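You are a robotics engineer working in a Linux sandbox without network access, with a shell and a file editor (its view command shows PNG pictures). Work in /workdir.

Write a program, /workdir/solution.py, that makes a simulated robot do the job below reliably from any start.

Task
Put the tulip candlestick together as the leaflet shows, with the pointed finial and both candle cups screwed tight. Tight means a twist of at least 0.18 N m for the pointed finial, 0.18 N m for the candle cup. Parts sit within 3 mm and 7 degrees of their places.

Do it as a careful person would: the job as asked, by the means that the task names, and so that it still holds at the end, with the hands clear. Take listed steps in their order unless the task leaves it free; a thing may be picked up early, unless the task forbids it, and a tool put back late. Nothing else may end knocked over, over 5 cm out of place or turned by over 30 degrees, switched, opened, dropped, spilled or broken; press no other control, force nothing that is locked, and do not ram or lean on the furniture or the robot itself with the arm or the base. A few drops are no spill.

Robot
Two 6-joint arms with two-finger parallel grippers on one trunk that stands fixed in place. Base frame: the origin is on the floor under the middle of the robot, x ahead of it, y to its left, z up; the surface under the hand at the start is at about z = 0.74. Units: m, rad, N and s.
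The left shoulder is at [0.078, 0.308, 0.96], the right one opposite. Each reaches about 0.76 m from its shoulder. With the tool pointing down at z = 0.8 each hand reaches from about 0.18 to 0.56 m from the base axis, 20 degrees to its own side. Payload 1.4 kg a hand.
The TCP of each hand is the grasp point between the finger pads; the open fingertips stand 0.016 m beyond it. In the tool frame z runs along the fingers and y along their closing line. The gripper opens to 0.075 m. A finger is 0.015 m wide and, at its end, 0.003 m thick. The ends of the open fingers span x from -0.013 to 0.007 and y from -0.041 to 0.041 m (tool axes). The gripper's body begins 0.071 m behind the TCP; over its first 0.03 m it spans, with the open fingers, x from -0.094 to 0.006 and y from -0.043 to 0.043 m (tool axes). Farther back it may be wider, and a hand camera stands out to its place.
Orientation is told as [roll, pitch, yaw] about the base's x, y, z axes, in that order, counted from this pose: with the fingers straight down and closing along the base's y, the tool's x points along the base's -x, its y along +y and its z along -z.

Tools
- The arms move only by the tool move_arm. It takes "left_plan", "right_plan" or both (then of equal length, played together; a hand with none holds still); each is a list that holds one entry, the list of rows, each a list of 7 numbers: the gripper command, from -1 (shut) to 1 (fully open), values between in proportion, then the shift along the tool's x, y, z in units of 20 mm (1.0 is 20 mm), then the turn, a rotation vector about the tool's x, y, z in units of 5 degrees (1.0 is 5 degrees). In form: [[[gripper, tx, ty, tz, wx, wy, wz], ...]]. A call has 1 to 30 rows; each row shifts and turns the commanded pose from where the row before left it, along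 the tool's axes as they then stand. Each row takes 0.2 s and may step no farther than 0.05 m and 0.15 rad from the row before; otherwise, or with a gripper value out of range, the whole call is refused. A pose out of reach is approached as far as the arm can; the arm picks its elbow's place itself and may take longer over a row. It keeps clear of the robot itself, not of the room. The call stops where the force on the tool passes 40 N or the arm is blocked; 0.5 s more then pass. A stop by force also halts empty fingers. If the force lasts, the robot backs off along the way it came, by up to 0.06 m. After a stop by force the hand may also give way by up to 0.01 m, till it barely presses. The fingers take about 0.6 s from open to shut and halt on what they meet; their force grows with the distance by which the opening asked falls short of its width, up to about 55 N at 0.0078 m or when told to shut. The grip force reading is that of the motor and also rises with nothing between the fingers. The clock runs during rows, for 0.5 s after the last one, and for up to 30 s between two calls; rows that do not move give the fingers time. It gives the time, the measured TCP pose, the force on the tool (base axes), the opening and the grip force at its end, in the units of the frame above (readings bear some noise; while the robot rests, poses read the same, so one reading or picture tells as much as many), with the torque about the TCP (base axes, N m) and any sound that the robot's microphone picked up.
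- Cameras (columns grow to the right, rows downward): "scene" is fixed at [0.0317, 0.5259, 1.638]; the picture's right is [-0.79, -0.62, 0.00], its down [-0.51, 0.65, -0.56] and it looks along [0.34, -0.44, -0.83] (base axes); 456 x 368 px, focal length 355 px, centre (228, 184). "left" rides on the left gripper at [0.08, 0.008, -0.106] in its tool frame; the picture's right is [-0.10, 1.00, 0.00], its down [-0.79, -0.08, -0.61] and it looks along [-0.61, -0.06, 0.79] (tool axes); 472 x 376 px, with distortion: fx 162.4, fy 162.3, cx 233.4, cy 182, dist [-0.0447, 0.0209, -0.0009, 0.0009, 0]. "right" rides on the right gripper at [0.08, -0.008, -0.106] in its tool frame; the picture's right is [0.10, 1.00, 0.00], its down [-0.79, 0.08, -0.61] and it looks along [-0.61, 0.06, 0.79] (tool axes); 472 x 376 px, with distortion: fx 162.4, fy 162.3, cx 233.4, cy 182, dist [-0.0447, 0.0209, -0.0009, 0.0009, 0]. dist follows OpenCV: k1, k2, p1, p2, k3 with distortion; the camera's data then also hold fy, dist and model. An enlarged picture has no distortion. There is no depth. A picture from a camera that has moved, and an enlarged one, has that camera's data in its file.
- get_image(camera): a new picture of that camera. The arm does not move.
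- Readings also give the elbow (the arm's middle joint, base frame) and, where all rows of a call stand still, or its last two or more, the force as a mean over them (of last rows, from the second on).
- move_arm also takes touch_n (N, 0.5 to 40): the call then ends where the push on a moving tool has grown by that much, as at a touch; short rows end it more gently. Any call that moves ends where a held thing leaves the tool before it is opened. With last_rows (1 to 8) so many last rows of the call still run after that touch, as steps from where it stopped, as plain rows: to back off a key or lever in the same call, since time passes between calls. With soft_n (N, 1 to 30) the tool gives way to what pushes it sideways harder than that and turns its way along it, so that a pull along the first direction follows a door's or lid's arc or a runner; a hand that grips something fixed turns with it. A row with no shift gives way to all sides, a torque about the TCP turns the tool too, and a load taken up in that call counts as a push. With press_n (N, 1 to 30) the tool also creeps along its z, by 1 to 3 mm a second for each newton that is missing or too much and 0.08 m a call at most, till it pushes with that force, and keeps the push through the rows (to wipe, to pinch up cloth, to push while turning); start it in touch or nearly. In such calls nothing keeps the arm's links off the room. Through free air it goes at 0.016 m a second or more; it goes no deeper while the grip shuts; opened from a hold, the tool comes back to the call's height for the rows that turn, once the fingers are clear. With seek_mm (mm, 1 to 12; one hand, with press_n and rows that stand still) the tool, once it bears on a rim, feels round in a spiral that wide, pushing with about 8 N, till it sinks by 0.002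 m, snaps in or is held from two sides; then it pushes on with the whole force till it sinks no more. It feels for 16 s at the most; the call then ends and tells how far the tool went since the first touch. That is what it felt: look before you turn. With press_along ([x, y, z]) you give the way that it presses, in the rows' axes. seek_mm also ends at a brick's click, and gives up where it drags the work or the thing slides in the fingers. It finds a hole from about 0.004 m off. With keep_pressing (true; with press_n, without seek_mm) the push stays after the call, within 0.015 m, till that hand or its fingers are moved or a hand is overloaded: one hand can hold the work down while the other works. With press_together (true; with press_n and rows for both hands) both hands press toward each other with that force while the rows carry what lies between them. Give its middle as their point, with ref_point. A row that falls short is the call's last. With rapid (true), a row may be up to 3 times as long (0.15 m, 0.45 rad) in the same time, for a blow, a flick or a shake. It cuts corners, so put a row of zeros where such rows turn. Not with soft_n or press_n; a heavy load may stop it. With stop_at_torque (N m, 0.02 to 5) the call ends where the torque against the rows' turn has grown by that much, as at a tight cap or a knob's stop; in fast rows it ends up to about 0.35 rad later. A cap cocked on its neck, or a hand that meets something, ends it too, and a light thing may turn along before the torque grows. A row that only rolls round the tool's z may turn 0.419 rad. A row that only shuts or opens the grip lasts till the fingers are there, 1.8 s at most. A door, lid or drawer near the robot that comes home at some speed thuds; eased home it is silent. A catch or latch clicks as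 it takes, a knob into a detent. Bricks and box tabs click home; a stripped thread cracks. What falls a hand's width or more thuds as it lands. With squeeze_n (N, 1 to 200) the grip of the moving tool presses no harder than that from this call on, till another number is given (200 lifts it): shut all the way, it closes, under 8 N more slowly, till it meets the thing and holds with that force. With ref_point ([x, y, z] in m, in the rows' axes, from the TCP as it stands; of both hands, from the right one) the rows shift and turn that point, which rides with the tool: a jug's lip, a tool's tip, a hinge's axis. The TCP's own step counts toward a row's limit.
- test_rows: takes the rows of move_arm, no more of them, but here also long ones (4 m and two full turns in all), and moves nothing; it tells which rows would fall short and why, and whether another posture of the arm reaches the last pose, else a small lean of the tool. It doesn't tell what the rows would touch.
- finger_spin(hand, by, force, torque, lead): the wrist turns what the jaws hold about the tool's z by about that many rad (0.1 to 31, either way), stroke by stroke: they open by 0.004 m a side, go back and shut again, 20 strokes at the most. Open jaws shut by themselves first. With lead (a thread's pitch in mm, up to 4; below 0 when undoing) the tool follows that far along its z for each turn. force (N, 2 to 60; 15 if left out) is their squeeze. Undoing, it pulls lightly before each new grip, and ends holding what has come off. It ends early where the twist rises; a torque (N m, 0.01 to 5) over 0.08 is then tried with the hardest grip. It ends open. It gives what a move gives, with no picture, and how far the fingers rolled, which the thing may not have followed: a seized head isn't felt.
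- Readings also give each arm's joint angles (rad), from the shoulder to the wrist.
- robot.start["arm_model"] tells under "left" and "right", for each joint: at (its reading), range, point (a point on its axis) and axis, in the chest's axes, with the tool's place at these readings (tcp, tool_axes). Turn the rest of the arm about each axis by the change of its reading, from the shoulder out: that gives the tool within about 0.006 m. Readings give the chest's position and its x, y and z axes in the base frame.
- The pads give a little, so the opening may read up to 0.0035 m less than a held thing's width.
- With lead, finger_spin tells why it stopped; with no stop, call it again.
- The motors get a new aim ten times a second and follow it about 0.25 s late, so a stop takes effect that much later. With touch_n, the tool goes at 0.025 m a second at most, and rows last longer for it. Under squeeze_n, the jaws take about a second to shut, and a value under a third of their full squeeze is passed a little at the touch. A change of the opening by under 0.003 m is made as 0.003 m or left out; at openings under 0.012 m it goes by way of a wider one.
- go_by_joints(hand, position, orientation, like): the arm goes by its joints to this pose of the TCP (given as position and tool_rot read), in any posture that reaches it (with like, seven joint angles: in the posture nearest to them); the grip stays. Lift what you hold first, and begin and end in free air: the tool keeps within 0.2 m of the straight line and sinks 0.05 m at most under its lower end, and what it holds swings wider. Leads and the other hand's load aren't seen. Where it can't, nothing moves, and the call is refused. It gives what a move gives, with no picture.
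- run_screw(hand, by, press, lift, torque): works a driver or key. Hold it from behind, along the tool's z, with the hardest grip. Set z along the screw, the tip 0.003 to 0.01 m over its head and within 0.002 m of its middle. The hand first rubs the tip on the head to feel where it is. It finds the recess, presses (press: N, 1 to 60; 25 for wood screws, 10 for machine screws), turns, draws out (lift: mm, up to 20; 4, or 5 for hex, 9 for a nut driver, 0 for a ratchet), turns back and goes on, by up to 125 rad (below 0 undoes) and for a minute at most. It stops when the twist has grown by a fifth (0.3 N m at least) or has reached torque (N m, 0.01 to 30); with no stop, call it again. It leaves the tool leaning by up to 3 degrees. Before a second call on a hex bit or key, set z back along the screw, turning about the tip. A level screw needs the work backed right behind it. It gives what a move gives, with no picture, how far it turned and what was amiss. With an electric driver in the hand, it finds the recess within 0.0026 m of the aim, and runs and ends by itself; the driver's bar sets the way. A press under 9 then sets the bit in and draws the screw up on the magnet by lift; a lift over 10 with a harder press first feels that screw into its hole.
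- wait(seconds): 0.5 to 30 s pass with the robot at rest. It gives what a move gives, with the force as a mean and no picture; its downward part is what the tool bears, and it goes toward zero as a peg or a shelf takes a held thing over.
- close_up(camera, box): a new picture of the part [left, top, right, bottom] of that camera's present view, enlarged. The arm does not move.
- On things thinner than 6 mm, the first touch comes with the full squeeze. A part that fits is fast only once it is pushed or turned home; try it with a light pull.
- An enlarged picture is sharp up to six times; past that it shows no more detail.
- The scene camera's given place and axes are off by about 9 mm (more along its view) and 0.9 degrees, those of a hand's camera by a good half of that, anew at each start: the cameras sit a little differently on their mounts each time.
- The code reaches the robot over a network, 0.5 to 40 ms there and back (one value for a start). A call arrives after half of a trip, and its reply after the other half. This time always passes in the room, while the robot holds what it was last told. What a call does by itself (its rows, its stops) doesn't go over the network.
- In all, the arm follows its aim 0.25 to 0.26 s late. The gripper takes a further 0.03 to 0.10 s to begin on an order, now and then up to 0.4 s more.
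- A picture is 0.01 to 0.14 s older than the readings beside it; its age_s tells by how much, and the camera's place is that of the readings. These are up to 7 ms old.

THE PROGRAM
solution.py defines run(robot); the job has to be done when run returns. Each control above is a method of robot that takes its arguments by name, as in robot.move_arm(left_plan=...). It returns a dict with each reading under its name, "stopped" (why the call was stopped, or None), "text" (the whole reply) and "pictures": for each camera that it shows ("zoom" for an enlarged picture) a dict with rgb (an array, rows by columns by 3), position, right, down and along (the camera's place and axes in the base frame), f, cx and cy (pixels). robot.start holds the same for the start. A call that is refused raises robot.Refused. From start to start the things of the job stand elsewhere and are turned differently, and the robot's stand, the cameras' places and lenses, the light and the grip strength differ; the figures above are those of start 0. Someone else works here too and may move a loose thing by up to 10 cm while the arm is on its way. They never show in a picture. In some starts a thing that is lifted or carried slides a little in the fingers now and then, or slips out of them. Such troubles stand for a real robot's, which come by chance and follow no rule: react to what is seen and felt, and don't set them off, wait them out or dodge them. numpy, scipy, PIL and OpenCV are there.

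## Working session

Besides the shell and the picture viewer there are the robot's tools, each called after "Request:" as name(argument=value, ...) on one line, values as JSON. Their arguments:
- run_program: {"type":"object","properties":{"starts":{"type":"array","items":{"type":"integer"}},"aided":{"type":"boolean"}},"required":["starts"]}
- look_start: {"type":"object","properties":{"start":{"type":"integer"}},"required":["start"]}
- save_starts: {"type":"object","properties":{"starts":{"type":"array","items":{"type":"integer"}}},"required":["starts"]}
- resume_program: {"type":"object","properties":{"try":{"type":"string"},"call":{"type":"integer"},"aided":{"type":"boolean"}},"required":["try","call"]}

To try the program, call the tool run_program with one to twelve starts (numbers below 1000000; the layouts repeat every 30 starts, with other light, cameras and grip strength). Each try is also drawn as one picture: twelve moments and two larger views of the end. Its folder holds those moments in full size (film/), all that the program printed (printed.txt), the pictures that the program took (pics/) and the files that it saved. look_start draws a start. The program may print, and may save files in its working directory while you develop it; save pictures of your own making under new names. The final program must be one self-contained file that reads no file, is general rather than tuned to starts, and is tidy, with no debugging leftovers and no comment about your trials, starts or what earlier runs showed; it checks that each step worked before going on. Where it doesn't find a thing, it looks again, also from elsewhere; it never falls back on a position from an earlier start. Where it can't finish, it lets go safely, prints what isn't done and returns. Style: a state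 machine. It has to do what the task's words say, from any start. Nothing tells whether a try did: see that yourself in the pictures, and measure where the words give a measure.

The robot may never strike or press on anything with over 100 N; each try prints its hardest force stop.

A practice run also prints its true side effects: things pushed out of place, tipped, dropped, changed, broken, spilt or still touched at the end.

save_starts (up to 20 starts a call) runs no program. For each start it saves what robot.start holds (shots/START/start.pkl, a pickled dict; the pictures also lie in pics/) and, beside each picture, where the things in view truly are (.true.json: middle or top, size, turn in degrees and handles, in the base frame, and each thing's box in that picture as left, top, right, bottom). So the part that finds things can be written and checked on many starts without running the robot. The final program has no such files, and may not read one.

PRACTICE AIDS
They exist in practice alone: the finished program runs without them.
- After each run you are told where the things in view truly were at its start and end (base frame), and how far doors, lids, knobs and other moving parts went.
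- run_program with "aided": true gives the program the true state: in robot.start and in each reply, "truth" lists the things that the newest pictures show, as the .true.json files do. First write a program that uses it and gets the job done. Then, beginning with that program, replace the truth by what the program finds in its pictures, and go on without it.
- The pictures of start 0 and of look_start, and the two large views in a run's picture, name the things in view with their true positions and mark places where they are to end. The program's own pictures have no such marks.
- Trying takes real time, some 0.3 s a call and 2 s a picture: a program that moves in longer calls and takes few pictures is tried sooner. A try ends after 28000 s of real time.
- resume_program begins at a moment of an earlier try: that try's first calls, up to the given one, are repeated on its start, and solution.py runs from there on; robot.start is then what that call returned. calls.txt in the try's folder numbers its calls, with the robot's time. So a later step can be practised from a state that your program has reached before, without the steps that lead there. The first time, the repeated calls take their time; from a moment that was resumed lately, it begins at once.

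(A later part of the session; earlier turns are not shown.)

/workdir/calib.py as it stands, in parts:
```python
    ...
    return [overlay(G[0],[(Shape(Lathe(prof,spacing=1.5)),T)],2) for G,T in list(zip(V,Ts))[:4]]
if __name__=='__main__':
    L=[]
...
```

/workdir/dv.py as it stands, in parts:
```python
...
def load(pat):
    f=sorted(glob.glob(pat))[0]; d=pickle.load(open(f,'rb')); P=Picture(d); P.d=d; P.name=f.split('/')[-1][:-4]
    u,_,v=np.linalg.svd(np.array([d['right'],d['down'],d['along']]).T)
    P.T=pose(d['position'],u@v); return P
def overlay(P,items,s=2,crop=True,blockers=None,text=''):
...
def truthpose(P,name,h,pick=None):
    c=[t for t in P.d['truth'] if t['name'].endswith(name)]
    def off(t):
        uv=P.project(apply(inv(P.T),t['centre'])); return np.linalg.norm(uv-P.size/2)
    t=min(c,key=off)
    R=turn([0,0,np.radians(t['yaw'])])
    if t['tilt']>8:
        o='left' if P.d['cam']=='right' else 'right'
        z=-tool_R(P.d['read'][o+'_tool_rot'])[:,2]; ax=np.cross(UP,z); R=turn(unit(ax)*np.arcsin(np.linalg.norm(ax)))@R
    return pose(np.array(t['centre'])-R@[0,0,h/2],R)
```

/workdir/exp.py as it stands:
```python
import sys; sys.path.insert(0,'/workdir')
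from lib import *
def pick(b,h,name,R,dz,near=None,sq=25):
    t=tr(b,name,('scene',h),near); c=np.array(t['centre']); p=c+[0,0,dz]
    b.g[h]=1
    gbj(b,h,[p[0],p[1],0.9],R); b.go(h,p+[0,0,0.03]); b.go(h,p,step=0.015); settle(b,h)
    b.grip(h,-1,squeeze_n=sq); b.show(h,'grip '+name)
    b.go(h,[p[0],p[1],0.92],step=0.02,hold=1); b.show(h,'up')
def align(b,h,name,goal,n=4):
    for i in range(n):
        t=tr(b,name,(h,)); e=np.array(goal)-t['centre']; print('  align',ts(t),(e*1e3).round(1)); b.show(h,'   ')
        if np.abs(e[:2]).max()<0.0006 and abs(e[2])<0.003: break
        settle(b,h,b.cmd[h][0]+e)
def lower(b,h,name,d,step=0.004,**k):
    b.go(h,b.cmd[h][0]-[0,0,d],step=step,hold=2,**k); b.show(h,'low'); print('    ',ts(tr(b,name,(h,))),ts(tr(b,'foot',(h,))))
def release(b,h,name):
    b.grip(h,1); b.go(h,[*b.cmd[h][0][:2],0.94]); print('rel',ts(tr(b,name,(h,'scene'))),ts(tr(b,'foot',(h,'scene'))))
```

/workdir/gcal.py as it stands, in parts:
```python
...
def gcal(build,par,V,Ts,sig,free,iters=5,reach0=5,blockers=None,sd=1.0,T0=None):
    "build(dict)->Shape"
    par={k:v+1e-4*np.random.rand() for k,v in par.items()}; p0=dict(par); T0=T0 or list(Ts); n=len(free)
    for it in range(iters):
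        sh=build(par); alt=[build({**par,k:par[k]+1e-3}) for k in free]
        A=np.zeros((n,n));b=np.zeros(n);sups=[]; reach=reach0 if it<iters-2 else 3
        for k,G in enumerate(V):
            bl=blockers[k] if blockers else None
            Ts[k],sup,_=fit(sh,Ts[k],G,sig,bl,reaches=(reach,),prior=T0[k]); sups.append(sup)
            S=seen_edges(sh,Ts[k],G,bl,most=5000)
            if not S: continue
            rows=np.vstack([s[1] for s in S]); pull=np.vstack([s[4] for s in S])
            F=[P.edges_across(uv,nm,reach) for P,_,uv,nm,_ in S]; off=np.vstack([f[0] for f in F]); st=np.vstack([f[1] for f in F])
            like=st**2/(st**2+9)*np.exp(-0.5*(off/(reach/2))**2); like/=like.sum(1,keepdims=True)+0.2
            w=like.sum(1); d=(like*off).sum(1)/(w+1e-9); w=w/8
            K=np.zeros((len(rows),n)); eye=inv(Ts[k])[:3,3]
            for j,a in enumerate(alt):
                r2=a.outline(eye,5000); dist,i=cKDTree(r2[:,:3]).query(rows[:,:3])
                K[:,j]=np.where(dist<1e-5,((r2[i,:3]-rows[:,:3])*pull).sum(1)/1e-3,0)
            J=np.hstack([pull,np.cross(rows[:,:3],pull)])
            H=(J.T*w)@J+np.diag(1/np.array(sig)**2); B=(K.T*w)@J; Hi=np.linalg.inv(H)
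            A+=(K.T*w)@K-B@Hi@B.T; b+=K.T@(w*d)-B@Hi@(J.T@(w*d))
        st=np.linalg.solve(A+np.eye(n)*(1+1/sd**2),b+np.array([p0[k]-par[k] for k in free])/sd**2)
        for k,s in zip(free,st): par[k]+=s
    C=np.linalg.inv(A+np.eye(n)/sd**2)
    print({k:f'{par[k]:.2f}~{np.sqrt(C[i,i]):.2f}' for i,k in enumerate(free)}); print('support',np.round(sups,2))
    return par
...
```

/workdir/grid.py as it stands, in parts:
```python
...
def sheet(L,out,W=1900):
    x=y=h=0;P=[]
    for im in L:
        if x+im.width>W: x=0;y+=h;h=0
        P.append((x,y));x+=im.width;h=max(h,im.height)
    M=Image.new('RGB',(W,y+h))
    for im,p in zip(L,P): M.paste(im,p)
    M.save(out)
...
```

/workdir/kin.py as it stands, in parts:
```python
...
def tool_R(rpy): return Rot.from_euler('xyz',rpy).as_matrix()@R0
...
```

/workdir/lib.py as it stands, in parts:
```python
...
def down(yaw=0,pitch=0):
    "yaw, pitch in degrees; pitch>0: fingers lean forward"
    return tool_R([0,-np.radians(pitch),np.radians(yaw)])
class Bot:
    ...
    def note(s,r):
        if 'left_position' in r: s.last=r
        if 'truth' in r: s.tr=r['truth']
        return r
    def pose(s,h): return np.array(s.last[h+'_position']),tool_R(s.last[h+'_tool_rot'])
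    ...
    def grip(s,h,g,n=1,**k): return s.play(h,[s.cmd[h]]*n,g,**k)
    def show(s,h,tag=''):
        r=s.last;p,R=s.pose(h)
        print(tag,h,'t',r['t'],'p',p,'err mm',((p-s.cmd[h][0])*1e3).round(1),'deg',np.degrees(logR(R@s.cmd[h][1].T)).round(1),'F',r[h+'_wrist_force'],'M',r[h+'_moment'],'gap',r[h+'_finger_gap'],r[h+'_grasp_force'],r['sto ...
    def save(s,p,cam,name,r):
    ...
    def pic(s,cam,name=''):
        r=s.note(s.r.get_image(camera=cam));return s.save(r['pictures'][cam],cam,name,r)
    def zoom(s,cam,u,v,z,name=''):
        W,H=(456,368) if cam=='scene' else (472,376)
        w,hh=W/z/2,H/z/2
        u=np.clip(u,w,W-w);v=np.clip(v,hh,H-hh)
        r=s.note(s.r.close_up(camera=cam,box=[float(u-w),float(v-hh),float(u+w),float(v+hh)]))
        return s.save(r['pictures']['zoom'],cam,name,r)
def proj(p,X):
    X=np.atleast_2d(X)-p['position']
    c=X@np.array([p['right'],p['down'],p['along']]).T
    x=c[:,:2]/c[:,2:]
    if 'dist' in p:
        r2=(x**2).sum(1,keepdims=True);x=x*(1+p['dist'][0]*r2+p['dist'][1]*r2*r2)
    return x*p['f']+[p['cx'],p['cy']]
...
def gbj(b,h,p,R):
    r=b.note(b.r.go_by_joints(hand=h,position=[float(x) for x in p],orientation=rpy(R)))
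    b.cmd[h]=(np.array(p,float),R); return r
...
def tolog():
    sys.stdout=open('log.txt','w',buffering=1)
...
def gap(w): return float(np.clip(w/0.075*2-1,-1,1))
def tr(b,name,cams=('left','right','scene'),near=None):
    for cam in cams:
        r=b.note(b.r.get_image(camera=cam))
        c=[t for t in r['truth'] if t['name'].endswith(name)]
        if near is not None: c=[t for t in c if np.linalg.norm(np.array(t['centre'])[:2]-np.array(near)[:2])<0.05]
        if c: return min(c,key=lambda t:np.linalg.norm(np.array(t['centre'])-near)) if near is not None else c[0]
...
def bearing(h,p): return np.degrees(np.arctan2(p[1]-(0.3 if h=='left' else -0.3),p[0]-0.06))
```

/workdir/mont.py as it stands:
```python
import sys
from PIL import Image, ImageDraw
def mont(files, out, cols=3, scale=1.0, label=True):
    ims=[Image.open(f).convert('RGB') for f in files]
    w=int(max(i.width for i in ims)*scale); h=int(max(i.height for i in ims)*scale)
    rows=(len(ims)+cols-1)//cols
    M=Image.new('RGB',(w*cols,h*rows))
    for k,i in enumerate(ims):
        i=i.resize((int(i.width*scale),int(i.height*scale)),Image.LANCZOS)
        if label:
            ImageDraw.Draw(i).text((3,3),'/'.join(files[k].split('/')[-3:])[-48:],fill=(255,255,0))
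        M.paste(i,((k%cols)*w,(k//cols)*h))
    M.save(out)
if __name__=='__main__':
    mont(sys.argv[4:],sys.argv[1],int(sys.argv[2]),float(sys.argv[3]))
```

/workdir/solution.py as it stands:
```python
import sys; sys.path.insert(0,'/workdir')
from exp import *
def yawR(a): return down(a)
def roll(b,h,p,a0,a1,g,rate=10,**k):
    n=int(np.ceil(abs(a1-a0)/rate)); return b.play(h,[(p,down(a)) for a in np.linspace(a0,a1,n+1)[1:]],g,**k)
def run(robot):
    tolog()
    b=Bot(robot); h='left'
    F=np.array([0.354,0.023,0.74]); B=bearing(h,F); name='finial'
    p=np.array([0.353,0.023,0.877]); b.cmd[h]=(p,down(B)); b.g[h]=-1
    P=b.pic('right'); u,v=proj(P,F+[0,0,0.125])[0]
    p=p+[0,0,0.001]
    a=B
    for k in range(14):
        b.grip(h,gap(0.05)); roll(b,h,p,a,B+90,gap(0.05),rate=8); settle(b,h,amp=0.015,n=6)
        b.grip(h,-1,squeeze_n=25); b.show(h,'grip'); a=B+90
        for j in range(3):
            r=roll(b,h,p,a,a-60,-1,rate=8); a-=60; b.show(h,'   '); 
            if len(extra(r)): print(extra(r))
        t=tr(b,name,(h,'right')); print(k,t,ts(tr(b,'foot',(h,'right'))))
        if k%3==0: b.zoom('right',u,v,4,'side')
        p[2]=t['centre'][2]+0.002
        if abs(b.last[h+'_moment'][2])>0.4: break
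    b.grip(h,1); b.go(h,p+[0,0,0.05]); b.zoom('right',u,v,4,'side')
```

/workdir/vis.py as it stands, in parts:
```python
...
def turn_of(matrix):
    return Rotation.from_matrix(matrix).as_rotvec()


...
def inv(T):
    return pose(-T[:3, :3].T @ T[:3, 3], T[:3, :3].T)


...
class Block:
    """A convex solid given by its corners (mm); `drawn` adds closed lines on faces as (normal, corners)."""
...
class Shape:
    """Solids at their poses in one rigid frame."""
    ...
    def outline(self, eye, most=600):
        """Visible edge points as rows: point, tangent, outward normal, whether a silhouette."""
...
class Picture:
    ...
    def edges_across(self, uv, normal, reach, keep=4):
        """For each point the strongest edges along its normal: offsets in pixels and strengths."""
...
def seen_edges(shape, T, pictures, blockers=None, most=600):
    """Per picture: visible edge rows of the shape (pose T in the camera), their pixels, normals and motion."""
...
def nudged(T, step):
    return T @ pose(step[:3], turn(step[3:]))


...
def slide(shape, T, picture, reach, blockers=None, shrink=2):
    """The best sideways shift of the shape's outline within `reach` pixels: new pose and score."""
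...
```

```bash
cd /workdir; cut -c1-200 runs/014_start0/log.txt | sed 's/left t [0-9.]* p \[[^]]*\]//; s/.size.: [^]]*\], //' ; tail -4 runs/014_start0/calls.txt | tr '\n' ';'
```

```text
grip  err mm [ 0.7 -2.5 -2.9] deg [ 0.  0. -0.] F [3.2, -1.3, 0.4] M [-0.03, 0.01, 0.01] gap 0.0284 21.9 
     err mm [-2.9 -1.3 -2.9] deg [-0.2  0.3  0.9] F [-4.0, 1.9, -0.1] M [0.04, 0.02, 0.07] gap 0.0284 21.7 
["left joints allow a turn about the tool's z of: [2.618, -1.571]"]
     err mm [-1.9  0.6 -2.3] deg [0.8 0.8 1.3] F [1.2, -3.3, -0.8] M [0.09, -0.21, 0.07] gap 0.0284 21.6 
["left joints allow a turn about the tool's z of: [1.571, -2.618]"]
     err mm [ 0.5  0.8 -2.5] deg [0.1 0.6 1.9] F [2.7, -1.8, 0.6] M [-0.14, 0.17, 0.12] gap 0.0284 21.7 
["left joints allow a turn about the tool's z of: [0.524, -3.665]"]
0 {'name': 'pointed finial', 'centre': [0.354, 0.023, 0.875], 'yaw': 36.0, 'tilt': 0, 'foot_top_z': [0.853, 0.898]} ('foot', [0.354, 0.023, 0.8], -78.0, 0)
grip  err mm [ 1.3 -1.8 -1.4] deg [-0.2 -0.2  0.1] F [1.5, -1.8, 0.3] M [0.01, 0.0, 0.01] gap 0.0288 21.5 
     err mm [-1.9 -0.6 -1.5] deg [-0.3  0.3  1.1] F [-1.9, 0.3, -0.9] M [0.23, 0.01, 0.0] gap 0.0284 20.9 
["left joints allow a turn about the tool's z of: [2.618, -1.571]"]
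     err mm [-1.8  0.1 -1.6] deg [0.6 0.7 1. ] F [1.9, -1.5, 0.1] M [-0.03, -0.24, 0.04] gap 0.0284 20.6 
["left joints allow a turn about the tool's z of: [1.571, -2.618]"]
     err mm [ 0.   1.  -1.3] deg [0.3 0.9 2. ] F [2.2, -0.7, 0.3] M [-0.16, -0.09, 0.06] gap 0.0284 20.3 
["left joints allow a turn about the tool's z of: [0.524, -3.665]"]
1 {'name': 'pointed finial', 'centre': [0.354, 0.023, 0.875], 'yaw': -142.0, 'tilt': 0, 'foot_top_z': [0.853, 0.897]} ('foot', [0.354, 0.023, 0.8], -78.0, 0)
grip  err mm [ 0.8 -1.5 -1.5] deg [-0.1 -0.1  0.3] F [-1.5, -1.2, -0.8] M [-0.09, -0.02, -0.03] gap 0.0292 26.9 
     err mm [-2.2 -1.4 -1. ] deg [-0.4 -0.   1. ] F [-1.5, 0.0, -0.7] M [0.15, -0.02, 0.05] gap 0.0288 26.7 
["left joints allow a turn about the tool's z of: [2.618, -1.571]"]
     err mm [-1.4  0.1 -0.6] deg [0.4 0.6 1.5] F [0.3, -2.4, 1.0] M [-0.01, -0.3, 0.06] gap 0.0288 26.5 
["left joints allow a turn about the tool's z of: [1.571, -2.618]"]
     err mm [ 0.3  0.6 -0.6] deg [0.2 0.8 1.8] F [0.6, -0.7, 0.3] M [-0.23, -0.14, 0.08] gap 0.0288 25.9 
["left joints allow a turn about the tool's z of: [0.524, -3.665]"]
2 {'name': 'pointed finial', 'centre': [0.354, 0.023, 0.874], 'yaw': 39.0, 'tilt': 0, 'foot_top_z': [0.852, 0.897]} ('foot', [0.354, 0.023, 0.8], -78.0, 0)
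grip  err mm [ 0.5 -2.7 -0.2] deg [-0.1 -0.2  0.2] F [1.2, -1.7, -0.8] M [-0.02, -0.04, -0.01] gap 0.0292 21.0 
     err mm [-3.1 -1.   0. ] deg [-0.2  0.3  1.1] F [-2.9, 1.2, 1.4] M [-0.06, -0.01, 0.05] gap 0.0292 21.1 
["left joints allow a turn about the tool's z of: [2.618, -1.571]"]
     err mm [-1.7  1.1  0.7] deg [0.7 0.6 1.2] F [1.7, -3.6, 0.7] M [0.05, -0.16, 0.04] gap 0.0288 27.0 
["left joints allow a turn about the tool's z of: [1.571, -2.618]"]
     err mm [0.9 1.3 0.4] deg [0.4 0.4 2. ] F [1.0, -0.3, 1.6] M [-0.21, -0.16, 0.04] gap 0.0292 27.6 
["left joints allow a turn about the tool's z of: [0.524, -3.665]"]
3 {'name': 'pointed finial', 'centre': [0.354, 0.023, 0.874], 'yaw': -139.0, 'tilt': 0, 'foot_top_z': [0.852, 0.896]} ('foot', [0.354, 0.023, 0.8], -78.0, 0)
grip  err mm [ 0.6 -2.1 -0.5] deg [-0.1 -0.1  0.4] F [1.4, -2.0, -0.5] M [0.07, 0.06, -0.06] gap 0.0288 27.1 
     err mm [-2.9 -1.  -0.4] deg [-0.4  0.1  1.3] F [-1.9, 0.9, 0.1] M [0.1, 0.03, 0.03] gap 0.0288 26.3 
["left joints allow a turn about the tool's z of: [2.618, -1.571]"]
     err mm [-1.7  0.5  0. ] deg [0.5 0.7 1.2] F [3.9, -3.2, 0.8] M [0.08, 0.05, 0.06] gap 0.0288 26.8 
["left joints allow a turn about the tool's z of: [1.571, -2.618]"]
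     err mm [0.7 1.2 0.1] deg [0.4 0.5 1.6] F [2.0, -3.5, 0.4] M [0.14, 0.04, 0.04] gap 0.0288 27.0 
["left joints allow a turn about the tool's z of: [0.524, -3.665]"]
4 {'name': 'pointed finial', 'centre': [0.354, 0.023, 0.874], 'yaw': 42.0, 'tilt': 0, 'foot_top_z': [0.851, 0.896]} ('foot', [0.354, 0.023, 0.8], -78.0, 0)
grip  err mm [ 0.8 -2.1  0.1] deg [-0.1 -0.3  0.6] F [2.1, -1.1, -0.4] M [0.01, -0.03, 0.0] gap 0.0292 26.7 
     err mm [-2.8 -0.8 -0.1] deg [-0.2  0.6  1.4] F [-2.8, 0.5, -0.4] M [-0.02, 0.0, 0.04] gap 0.0292 26.9 
["left joints allow a turn about the tool's z of: [2.618, -1.571]"]
     err mm [-2.   0.5  0.3] deg [0.5 0.6 1.3] F [1.6, -3.2, 1.7] M [0.05, -0.09, 0.09] gap 0.0292 26.9 
["left joints allow a turn about the tool's z of: [1.571, -2.618]"]
     err mm [0.7 1.  0.1] deg [0.5 0.1 2.1] F [1.6, -1.9, 1.8] M [-0.1, 0.02, 0.07] gap 0.0292 27.2 
["left joints allow a turn about the tool's z of: [0.524, -3.665]"]
5 {'name': 'pointed finial', 'centre': [0.354, 0.023, 0.873], 'yaw': -136.0, 'tilt': 0, 'foot_top_z': [0.851, 0.895]} ('foot', [0.354, 0.023, 0.8], -78.0, 0)
grip  err mm [ 0.6 -2.8  0.3] deg [-0.3 -0.3  0.6] F [1.5, -2.3, -0.1] M [0.01, 0.01, 0.0] gap 0.0292 26.9 
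     err mm [-2.8 -1.   0.4] deg [-0.1  0.3  1.4] F [-3.3, 1.5, -0.4] M [-0.03, 0.1, 0.07] gap 0.0292 26.7 
["left joints allow a turn about the tool's z of: [2.618, -1.571]"]
     err mm [-1.9  0.5  0.6] deg [0.6 0.6 1.5] F [-0.6, -0.2, -0.5] M [0.03, -0.29, 0.09] gap 0.0292 26.9 
["left joints allow a turn about the tool's z of: [1.571, -2.618]"]
     err mm [0.4 0.9 0.8] deg [0.4 0.3 1.8] F [3.6, -2.7, 0.1] M [0.21, 0.2, 0.07] gap 0.0292 27.2 
["left joints allow a turn about the tool's z of: [0.524, -3.665]"]
6 {'name': 'pointed finial', 'centre': [0.354, 0.023, 0.873], 'yaw': 45.0, 'tilt': 0, 'foot_top_z': [0.85, 0.895]} ('foot', [0.354, 0.023, 0.8], -78.0, 0)
grip  err mm [ 0.7 -2.8  0.9] deg [-0.2 -0.2  0.8] F [1.9, -1.6, 0.4] M [-0.02, 0.01, 0.01] gap 0.0292 21.4 
     err mm [-2.4 -0.8  0.9] deg [-0.3  0.5  1.5] F [-3.4, 1.7, 0.6] M [0.06, -0.07, 0.04] gap 0.0292 21.3 
["left joints allow a turn about the tool's z of: [2.618, -1.571]"]
     err mm [-1.7  0.4  1.6] deg [0.5 0.7 2. ] F [1.2, -2.3, -0.4] M [0.06, -0.22, 0.06] gap 0.0292 22.1 
["left joints allow a turn about the tool's z of: [1.571, -2.618]"]
     err mm [0.3 1.  1.1] deg [0.3 0.3 1.7] F [2.8, -3.1, 0.5] M [0.19, 0.14, 0.06] gap 0.0292 21.6 
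["left joints allow a turn about the tool's z of: [0.524, -3.665]"]
7 {'name': 'pointed finial', 'centre': [0.354, 0.023, 0.872], 'yaw': -134.0, 'tilt': 0, 'foot_top_z': [0.85, 0.894]} ('foot', [0.354, 0.023, 0.8], -78.0, 0)
grip  err mm [ 0.9 -2.5  1.5] deg [-0.3 -0.1  0.8] F [2.0, -1.8, -0.5] M [-0.09, -0.07, 0.06] gap 0.0292 27.3 
     err mm [-3.1 -1.6  1.5] deg [-0.2  0.2  1.9] F [-0.2, 0.0, 1.8] M [0.16, 0.03, 0.07] gap 0.0292 26.9 
["left joints allow a turn about the tool's z of: [2.618, -1.571]"]
     err mm [-2.   0.6  1.9] deg [0.7 0.5 1.9] F [1.6, -0.9, 0.8] M [0.03, -0.25, 0.07] gap 0.0292 26.6 
["left joints allow a turn about the tool's z of: [1.571, -2.618]"]
     err mm [0.6 1.2 2.1] deg [0.6 0.3 2.5] F [0.8, -0.9, 2.0] M [-0.13, -0.15, 0.05] gap 0.0292 27.2 
["left joints allow a turn about the tool's z of: [0.524, -3.665]"]
8 {'name': 'pointed finial', 'centre': [0.354, 0.023, 0.872], 'yaw': 49.0, 'tilt': 0, 'foot_top_z': [0.85, 0.894]} ('foot', [0.354, 0.023, 0.8], -78.0, 0)
grip  err mm [-0.5 -2.3  1.1] deg [-0.1 -0.1  0.9] F [-0.1, 0.4, 0.8] M [-0.15, -0.12, 0.02] gap 0.0292 20.3 
     err mm [-2.4 -1.5  1.7] deg [-0.3  0.3  2. ] F [1.3, -1.8, -0.1] M [0.26, 0.03, 0.02] gap 0.0292 20.6 
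["left joints allow a turn about the tool's z of: [2.618, -1.571]"]
     err mm [-2.2  0.8  1.6] deg [0.6 0.5 1.8] F [-0.4, 0.9, 0.3] M [-0.03, -0.13, 0.04] gap 0.0292 26.7 
["left joints allow a turn about the tool's z of: [1.571, -2.618]"]
     err mm [0.5 1.1 1.8] deg [0.4 0.2 2.7] F [0.9, -0.6, 0.7] M [-0.23, -0.29, 0.05] gap 0.0292 27.0 
["left joints allow a turn about the tool's z of: [0.524, -3.665]"]
9 {'name': 'pointed finial', 'centre': [0.354, 0.023, 0.871], 'yaw': -128.0, 'tilt': 0, 'foot_top_z': [0.849, 0.893]} ('foot', [0.354, 0.023, 0.8], -78.0, 0)
grip  err mm [-0.3 -2.8  2.8] deg [-0.1 -0.3  1. ] F [0.9, -0.1, -1.5] M [0.04, 0.03, -0.08] gap 0.0292 20.9 
     err mm [-3.6 -0.7  3.2] deg [-0.2  0.3  1.7] F [-2.9, 1.8, 0.1] M [-0.13, -0.01, 0.09] gap 0.0292 21.1 
["left joints allow a turn about the tool's z of: [2.618, -1.571]"]
     err mm [-2.4  1.2  3.4] deg [0.8 0.8 2.2] F [0.8, -1.6, -1.0] M [0.03, -0.13, 0.04] gap 0.0292 21.0 
["left joints allow a turn about the tool's z of: [1.571, -2.618]"]
     err mm [1.  1.5 3.5] deg [0.4 0.2 2.1] F [1.0, -1.1, 2.0] M [-0.07, -0.1, 0.04] gap 0.0292 20.9 
["left joints allow a turn about the tool's z of: [0.524, -3.665]"]
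10 {'name': 'pointed finial', 'centre': [0.354, 0.023, 0.871], 'yaw': 55.0, 'tilt': 0, 'foot_top_z': [0.849, 0.893]} ('foot', [0.354, 0.023, 0.8], -78.0, 0)
grip  err mm [ 0.2 -2.   2.7] deg [-0.  -0.1  1.2] F [-1.1, -0.4, 0.0] M [-0.14, -0.16, 0.02] gap 0.0292 21.8 
     err mm [-2.9 -1.   2.8] deg [-0.3  0.3  2.1] F [-1.9, 0.2, 0.1] M [0.15, 0.06, 0.04] gap 0.0292 21.4 
["left joints allow a turn about the tool's z of: [2.618, -1.571]"]
     err mm [-2.2  0.7  3.1] deg [0.5 0.6 2. ] F [1.3, 0.1, 0.3] M [-0.1, -0.06, 0.05] gap 0.0292 21.3 
["left joints allow a turn about the tool's z of: [1.571, -2.618]"]
     err mm [0.6 1.4 3.2] deg [ 0.4 -0.   2.3] F [2.4, -2.1, 1.5] M [0.13, 0.18, 0.05] gap 0.0292 21.6 
["left joints allow a turn about the tool's z of: [0.524, -3.665]"]
11 {'name': 'pointed finial', 'centre': [0.354, 0.023, 0.87], 'yaw': -122.0, 'tilt': 0, 'foot_top_z': [0.848, 0.892]} ('foot', [0.354, 0.023, 0.8], -78.0, 0)
grip  err mm [-0.2 -2.8  4.1] deg [-0.3 -0.3  1.3] F [0.0, 0.0, 0.4] M [-0.13, -0.07, 0.02] gap 0.0292 22.5 
     err mm [-1.3 -1.8  4.4] deg [-0.6 -0.3  3.4] F [-2.0, 0.1, -0.3] M [0.04, 0.03, 0.16] gap 0.0292 22.3 
["left joints allow a turn about the tool's z of: [2.618, -1.571]"]
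     err mm [-2.1  0.2  5.3] deg [0.5 0.3 4.2] F [1.5, -2.8, 1.4] M [0.01, -0.03, 0.32] gap 0.0295 23.7 
["left joints allow a turn about the tool's z of: [1.571, -2.618]"]
     err mm [1.1 2.4 4.9] deg [ 0.6 -0.2  4.2] F [0.8, 0.5, -0.6] M [-0.02, -0.04, 0.37] gap 0.0292 21.8 
["left joints allow a turn about the tool's z of: [0.524, -3.665]"]
12 {'name': 'pointed finial', 'centre': [0.354, 0.023, 0.87], 'yaw': -163.0, 'tilt': 0, 'foot_top_z': [0.848, 0.892]} ('foot', [0.354, 0.023, 0.8], -78.0, 0)
grip  err mm [-0.2 -2.6  3.5] deg [-0.1 -0.1  1.3] F [0.2, -0.3, -0.2] M [-0.14, -0.12, -0.02] gap 0.0292 21.6 
     err mm [-0.7 -2.3  4.5] deg [-0.5 -0.5  4. ] F [-0.6, 0.3, -0.1] M [0.1, 0.02, 0.26] gap 0.0292 20.7 
["left joints allow a turn about the tool's z of: [2.618, -1.571]"]
     err mm [-1.5 -1.2  5.2] deg [-0.3  0.2  5. ] F [2.0, -3.8, 1.8] M [0.04, -0.01, 0.46] gap 0.0292 24.8 
["left joints allow a turn about the tool's z of: [1.571, -2.618]"]
     err mm [4.  5.5 4.9] deg [ 0.8 -0.5  4.3] F [2.1, -0.9, 1.3] M [0.01, 0.0, 0.27] gap 0.0292 24.8 
["left joints allow a turn about the tool's z of: [0.524, -3.665]"]
13 {'name': 'pointed finial', 'centre': [0.354, 0.023, 0.87], 'yaw': -166.0, 'tilt': 0, 'foot_top_z': [0.848, 0.892]} ('foot', [0.354, 0.023, 0.8], -78.0, 0)
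300 408.4 s get_image;301 409.6 s move_arm;302 410.5 s move_arm;303 410.5 s close_up;
```

```bash
cd /workdir; ls runs/008_start0/*.png | sed 's/.*\///; s/.png//' | tr '\n' ' '; sed -n 1,60p runs/008_start0/solution.py
```

```text
film v001_left_ball v002_left_ball_own v003_right_ballside v004_right_ballsidez v005_right_ballbelow v006_right_ballbelowz v007_left_collar v008_left_collar_own v009_right_collarside v010_right_collarsidez v011_right_collarbelow v012_right_collarbelowz v013_left_finial v014_left_finial_own v015_right_finialside v016_right_finialsidez v017_right_finialbelow v018_right_finialbelowz v019_left_dish v020_left_dish_own v021_right_dishside v022_right_dishsidez v023_right_dishbelow v024_right_dishbelowz v025_left_arm v026_left_arm_own v027_right_armside v028_right_armsidez v029_right_armsidezz v030_right_armbelow v031_right_armbelowz v032_right_armbelowzz v033_right_cup v034_right_cup_own v035_left_cupside v036_left_cupsidez v037_left_cupbelow v038_left_cupbelowz v039_right_candle v040_right_candle_own v041_left_candleside v042_left_candlesidez v043_left_candlebelow v044_left_candlebelowz v045_right_shade v046_right_shade_own v047_left_shadeside v048_left_shadesidez v049_left_shadebelow v050_left_shadebelowz import sys; sys.path.insert(0,'/workdir')
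from lib import *
from truth import truth
def run(robot):
    tolog()
    b=Bot(robot); T=truth(0)
    def pos(n,i=0): return np.array([t for t in T if t['name'].endswith(n)][i]['centre'])
    def tr(n,c):
        t=min([t for t in b.tr if t['name'].endswith(n)],key=lambda t:np.linalg.norm(np.array(t['centre'])-c)); return t
    def do(h,name,dz,z,yaw=0):
        o='right' if h=='left' else 'left'; s=1 if h=='left' else -1
        c=pos(name); p=c+[0,0,dz]; R=down(yaw)
        gbj(b,h,[p[0],p[1],0.91],R)
        settle(b,h,p+[0,0,0.03],R,g=1); b.go(h,p,R,step=0.015,hold=1); b.show(h,name+' at')
        b.grip(h,-1,squeeze_n=20); b.show(h,'gripped')
        P=b.pic(h,name); print('  truth',tr(name,c)); pg=b.pose(h)[0]
        b.zoom(h,235,175,3,name+'_own')
        b.go(h,[p[0],p[1],0.93],R)
        H=np.array([0.36,s*0.13,0.93])
        for tag,RR in (('side',down(-s*55)),('below',down(-s*70,35))):
            b.go(h,H,RR,hold=1); b.show(h,tag)
            P=b.pic(o,name+tag); t=tr(name,H); print('  truth',t, 'rel', np.array(t['centre'])-b.pose(h)[0])
            bx=t.get('box'); u,v=((bx[0]+bx[2])/2,(bx[1]+bx[3])/2) if bx else proj(P,H)[0]
            b.zoom(o,u,v,z,name+tag+'z')
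            if name=='arm': b.zoom(o,u,v,6,name+tag+'zz')
        b.go(h,[p[0],p[1],0.93],R); settle(b,h,pg+[0,0,0.02],R); b.go(h,pg,R,step=0.01,hold=1); b.show(h,'back')
        b.grip(h,1); b.go(h,[p[0],p[1],0.92],R)
    gbj(b,'right',[0.36,-0.04,0.95],down(80,58))
    for name,dz,z in (('ball',0.004,6),('collar',0.008,6),('finial',0.004,6),('dish',0.011,6),('arm',0.002,2.2)):
        do('left',name,dz,z)
    gbj(b,'right',[0.3,-0.3,0.95],down(0,0))
    gbj(b,'left',[0.36,0.04,0.95],down(-80,58))
    for name,dz,z in (('cup',0.014,6),('candle',0.02,6),('shade',0.02,4)):
        do('right',name,dz,z)
```

```bash
cd /workdir; cat > solution.py <<'EOF'
import sys; sys.path.insert(0,'/workdir')
from exp import *
def run(robot):
    tolog()
    b=Bot(robot)
    f=tr(b,'foot',('scene','left','right')); c=np.array(f['centre'])
    def tryj(h,p,R):
        try: gbj(b,h,p,R); return True
        except Exception as e: print(h,p,e); return False
    for h,o,s in (('left','right',1),('right','left',-1)):
        tryj(h,[0.33,s*0.06,0.87],down(-s*45))
        for g in (75,50,28,10,0):
            b.grip(h,gap(g/1000),n=3); b.pic(h,f'gap{g}'); b.zoom(h,233,185,3,f'gap{g}z')
        b.grip(h,gap(0.04),n=3)
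        tryj(o,[0.28,-s*0.08,0.90],down(s*50,50))
        for yaw in (-45,-135,45,0):
            if tryj(h,[0.36,s*0.06,0.89],down(s*yaw)):
                P=b.pic(o,f'grip{yaw}'); u,v=proj(P,b.pose(h)[0]+[0,0,0.02])[0]; b.zoom(o,u,v,3.5,f'grip{yaw}z')
        b.grip(h,1); tryj(h,[0.3,s*0.35,0.95],down()); tryj(o,[0.3,-s*0.35,0.95],down())
    def view(h,c,p,R,size,name):
        if tryj(h,p,R):
            P=b.pic(h,name); u,v=proj(P,c)[0]; z=np.clip(330/(162*size/np.linalg.norm(c-P['position'])),1.5,6); b.zoom(h,u,v,z,name+'z')
    for h,s in (('left',1),('right',-1)):
        B=bearing(h,c)
        for yaw,pitch,back,side in ((0,0,0.1,0.09),(0,15,0.12,0.04),(0,35,0.1,0.04),(0,50,0.14,0.02),(50,20,0.13,0.06),(-50,20,0.13,0.06),(-30,45,0.13,0.03),(30,45,0.13,0.03),(0,30,0.2,0.05)):
            R=down(B+yaw,pitch); view(h,c,c+R@np.array([side,0,-back]),R,0.19,'foot')
        name='ball' if h=='left' else 'cup'
        tryj(h,[0.3,s*0.35,0.95],down()); t=np.array(tr(b,name,(h,'scene'))['centre']); B=bearing(h,t)
        for yaw,pitch in ((0,0),(80,0),(-80,0),(30,20)):
            R=down(B+yaw,pitch); view(h,t,t+R@np.array([0.02,0,-0.1]),R,0.07,name)
        tryj(h,[0.3,s*0.35,0.95],down())
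EOF
```

```text
(no output)
```

Request:
run_program(starts=[0,17], aided=true)

```text
start 0: the program ran to its end; ended at 85 s after 151 calls; force stops 0; side effects: none; picture: runs/015_start0/film.png
truly, at the start (base frame, m): candlestick foot middle [0.457, 0.036, 0.8], turned -79.0 degrees; red glass ball middle [0.263, 0.465, 0.767], turned -86.0 degrees; brass collar middle [0.269, 0.386, 0.758], turned -86.0 degrees; candlestick arm middle [0.39, 0.297, 0.764], turned 4.0 degrees; drip dish middle [0.453, 0.479, 0.754], turned -86.0 degrees; short candle middle [0.373, -0.2, 0.778], turned -89.0 degrees; tulip shade middle [0.478, -0.198, 0.792], turned -89.0 degrees; drip dish middle [0.489, 0.397, 0.754], turned -86.0 degrees; short candle middle [0.375, -0.311, 0.778], turned -89.0 degrees; tulip shade middle [0.48, -0.31, 0.792], turned -89.0 degrees; pointed finial middle [0.354, 0.392, 0.768], turned -86.0 degrees; candle cup middle [0.283, -0.201, 0.766], turned -89.0 degrees; candle cup middle [0.285, -0.313, 0.766], turned -89.0 degrees; right candlestick tray middle [0.394, -0.255, 0.747], turned -89.0 degrees; left candlestick tray middle [0.384, 0.385, 0.747], turned -86.0 degrees; yellow t-shirt middle [0.401, -0.559, 0.773], its own corners (two of the hem, then the upper outer ends) [[0.337, -0.554, 0.741], [0.375, -0.564, 0.741], [0.426, -0.652, 0.741], [0.351, -0.48, 0.741]], the middle of its top edge [0.498, -0.575, 0.741], 22% lying open
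truly, at the end (base frame, m): candlestick foot middle [0.457, 0.036, 0.8], turned -79.0 degrees; red glass ball middle [0.263, 0.465, 0.767], turned -86.0 degrees; brass collar middle [0.269, 0.386, 0.758], turned -86.0 degrees; candlestick arm middle [0.39, 0.297, 0.764], turned 4.0 degrees; drip dish middle [0.453, 0.479, 0.754], turned -86.0 degrees; short candle middle [0.373, -0.2, 0.778], turned -89.0 degrees; tulip shade middle [0.478, -0.198, 0.792], turned -89.0 degrees; drip dish middle [0.489, 0.397, 0.754], turned -86.0 degrees; short candle middle [0.375, -0.311, 0.778], turned -89.0 degrees; tulip shade middle [0.48, -0.31, 0.792], turned -89.0 degrees; pointed finial middle [0.354, 0.392, 0.768], turned -86.0 degrees; candle cup middle [0.283, -0.201, 0.766], turned -89.0 degrees; candle cup middle [0.285, -0.313, 0.766], turned -89.0 degrees; left candlestick tray middle [0.384, 0.385, 0.747], turned -86.0 degrees; right candlestick tray middle [0.394, -0.255, 0.747], turned -89.0 degrees; yellow t-shirt middle [0.401, -0.559, 0.773], its own corners (two of the hem, then the upper outer ends) [[0.337, -0.554, 0.741], [0.375, -0.564, 0.741], [0.426, -0.652, 0.741], [0.351, -0.48, 0.741]], the middle of its top edge [0.498, -0.575, 0.741], 22% lying open

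start 17: the program ran to its end; ended at 85 s after 151 calls; force stops 0; side effects: none; picture: runs/015_start17/film.png
truly, at the start (base frame, m): candlestick foot middle [0.487, 0.001, 0.8], turned -74.0 degrees; red glass ball middle [0.358, 0.424, 0.767], turned -103.0 degrees; brass collar middle [0.34, 0.347, 0.758], turned -103.0 degrees; candlestick arm middle [0.43, 0.226, 0.764], turned -13.0 degrees; drip dish middle [0.543, 0.381, 0.754], turned -103.0 degrees; short candle middle [0.393, -0.252, 0.778], turned -92.0 degrees; tulip shade middle [0.498, -0.256, 0.792], turned -92.0 degrees; drip dish middle [0.553, 0.293, 0.754], turned -103.0 degrees; short candle middle [0.389, -0.364, 0.778], turned -92.0 degrees; tulip shade middle [0.494, -0.368, 0.792], turned -92.0 degrees; pointed finial middle [0.423, 0.328, 0.768], turned -103.0 degrees; candle cup middle [0.303, -0.249, 0.766], turned -92.0 degrees; candle cup middle [0.299, -0.361, 0.766], turned -92.0 degrees; right candlestick tray middle [0.411, -0.309, 0.747], turned -92.0 degrees; left candlestick tray middle [0.45, 0.312, 0.747], turned -103.0 degrees
truly, at the end (base frame, m): candlestick foot middle [0.487, 0.001, 0.8], turned -74.0 degrees; red glass ball middle [0.358, 0.424, 0.767], turned -103.0 degrees; brass collar middle [0.34, 0.347, 0.758], turned -103.0 degrees; candlestick arm middle [0.43, 0.226, 0.764], turned -13.0 degrees; drip dish middle [0.543, 0.381, 0.754], turned -103.0 degrees; short candle middle [0.393, -0.252, 0.778], turned -92.0 degrees; tulip shade middle [0.498, -0.256, 0.792], turned -92.0 degrees; drip dish middle [0.553, 0.293, 0.754], turned -103.0 degrees; short candle middle [0.389, -0.364, 0.778], turned -92.0 degrees;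 tulip shade middle [0.494, -0.368, 0.792], turned -92.0 degrees; pointed finial middle [0.423, 0.328, 0.768], turned -103.0 degrees; candle cup middle [0.303, -0.249, 0.766], turned -92.0 degrees; candle cup middle [0.299, -0.361, 0.766], turned -92.0 degrees; right candlestick tray middle [0.411, -0.309, 0.747], turned -92.0 degrees; left candlestick tray middle [0.45, 0.312, 0.747], turned -103.0 degrees; yellow t-shirt middle [0.451, -0.609, 0.773], its own corners (two of the hem, then the upper outer ends) [[0.387, -0.604, 0.741], [0.425, -0.614, 0.741], [0.476, -0.702, 0.741], [0.401, -0.53, 0.741]], the middle of its top edge [0.548, -0.625, 0.741], 22% lying open
```

```bash
cd /workdir; cat runs/015_start0/log.txt; cd runs/015_start0; python3 ../../mont.py ../../tmp/a.png 4 1 v002* v006* v010* v012*.png v014*.png v016*.png v018*.png v028*.png 2>/dev/null || python3 ../../mont.py ../../tmp/a.png 4 1 v002*.png v006*.png v010*.png v012*.png v014*.png v016*.png v018*.png v020*.png
```

```text
(no output)
```

View /workdir/tmp/a.png

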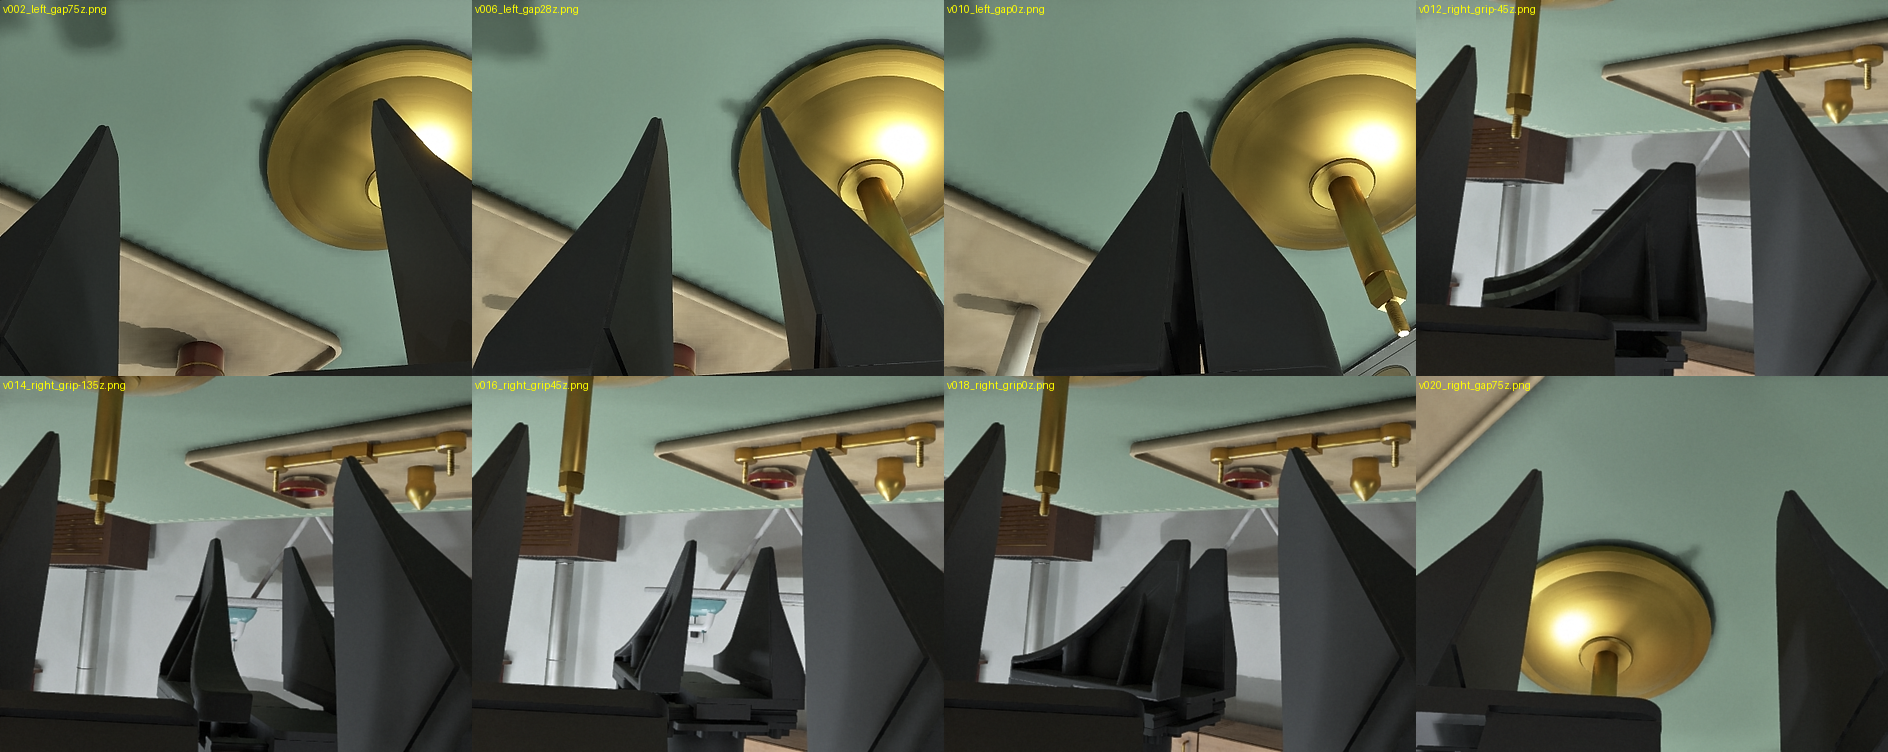

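```bash
cd /workdir; cat > fcal.py <<'EOF'
from dv import *
from scipy.spatial import cKDTree
def toolT(read,h): return pose(read[h+'_position'],tool_R(read[h+'_tool_rot']))
def mcal(views,par,free,Ts,T0,sigs,iters=6,reach0=8,sd=2.0):
    "views: (pictures, build(par)->Shape, pose id, blockers)"
    par={k:v+1e-4*np.random.rand() for k,v in par.items()}; p0=dict(par); n=len(free); m=len(Ts)
    for it in range(iters):
        reach=max(3,int(round(reach0*(1-it/max(1,iters-2))))); N=n+6*m
        A=np.zeros((N,N));b=np.zeros(N);sups=[]; cache={}
        for G,build,k,bl in views:
            if build not in cache: cache[build]=(build(par),[build({**par,f:par[f]+1e-3}) for f in free])
            sh,alt=cache[build]
            S=seen_edges(sh,Ts[k],G,bl,most=5000)
            if not S: sups.append(0); continue
            rows=np.vstack([s[1] for s in S]); pull=np.vstack([s[4] for s in S])
            F=[P.edges_across(uv,nm,reach) for P,_,uv,nm,_ in S]; off=np.vstack([f[0] for f in F]); st=np.vstack([f[1] for f in F])
            ql=st**2/(st**2+9); sups.append((ql*np.exp(-0.5*off**2)).max(1).mean())
            like=ql*np.exp(-0.5*(off/(reach/2))**2); like/=like.sum(1,keepdims=True)+0.2
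            w=like.sum(1); d=(like*off).sum(1)/(w+1e-9); w=w/8
            J=np.zeros((len(rows),n+6)); eye=inv(Ts[k])[:3,3]
            for j,a in enumerate(alt):
                r2=a.outline(eye,5000); dist,i=cKDTree(r2[:,:3]).query(rows[:,:3])
                J[:,j]=np.where(dist<1e-5,((r2[i,:3]-rows[:,:3])*pull).sum(1)/1e-3,0)
            J[:,n:]=np.hstack([pull,np.cross(rows[:,:3],pull)])
            ix=np.r_[np.arange(n),n+6*k+np.arange(6)]
            A[np.ix_(ix,ix)]+=(J.T*w)@J; b[ix]+=J.T@(w*d)
        for k in range(m):
            ix=n+6*k+np.arange(6); ap=inv(Ts[k])@T0[k]; w=1/np.array(sigs[k])**2
            A[ix,ix]+=w; b[ix]+=w*np.r_[ap[:3,3],turn_of(ap[:3,:3])]
        ix=np.arange(n); A[ix,ix]+=1/sd**2; b[:n]+=np.array([p0[k]-par[k] for k in free])/sd**2
        C=np.linalg.inv(A); A[ix,ix]+=0.3
        s=np.linalg.solve(A,b)
        for k,x in zip(free,s): par[k]+=x
        for k in range(m): Ts[k]=nudged(Ts[k],s[n+6*k:n+6*k+6])
    print({k:f'{par[k]:.2f}~{np.sqrt(C[i,i]):.2f}' for i,k in enumerate(free)}); print('support',np.round(sups,2))
    return par
FP=dict(xa0=3.5,xb0=-6,t0=3, z1=-12,xa1=5,xb1=-29,t1=9,tb1=7, z2=-50,xa2=7,xb2=-70,t2=27,tb2=14)
def finger(p,sg):
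    r0=[(p['xa0'],0,16),(p['xb0'],0,16),(p['xa0'],p['t0'],16),(p['xb0'],p['t0'],16)]
    r1=[(p['xa1'],0,p['z1']),(p['xb1'],0,p['z1']),(p['xa1'],p['t1'],p['z1']),(p['xb1'],p['tb1'],p['z1'])]
    r2=[(p['xa2'],0,p['z2']),(p['xb2'],0,p['z2']),(p['xa2'],p['t2'],p['z2']),(p['xb2'],p['tb2'],p['z2'])]
    return [Block(np.array(a)*[1,sg,1]) for a in (r0+r1,r1+r2)]
def fingers(p,gap): return Shape(*[(b,pose([0,sg*gap/2,0])) for sg in (1,-1) for b in finger(p,sg)])
if __name__=='__main__':
    L=[]
    for pat in ('v002*','v006*','v020*','v012*','v014*','v018*'):
        P=load('runs/015_start0/'+pat+'.pkl'); h=P.d['cam']
        if 'grip' in P.name: h='left' if h=='right' else 'right'
        rd=P.d['read']; T=inv(P.T)@toolT(rd,h); sh=fingers(FP,rd[h+'_finger_gap'])
        T,s=slide(sh,T,P,60); L.append(overlay(P,[(sh,T)],1 if 'gap' in P.name else 2))
    sheet(L,'tmp/a.png')
EOF
python3 fcal.py
```

```text
(no output)
```

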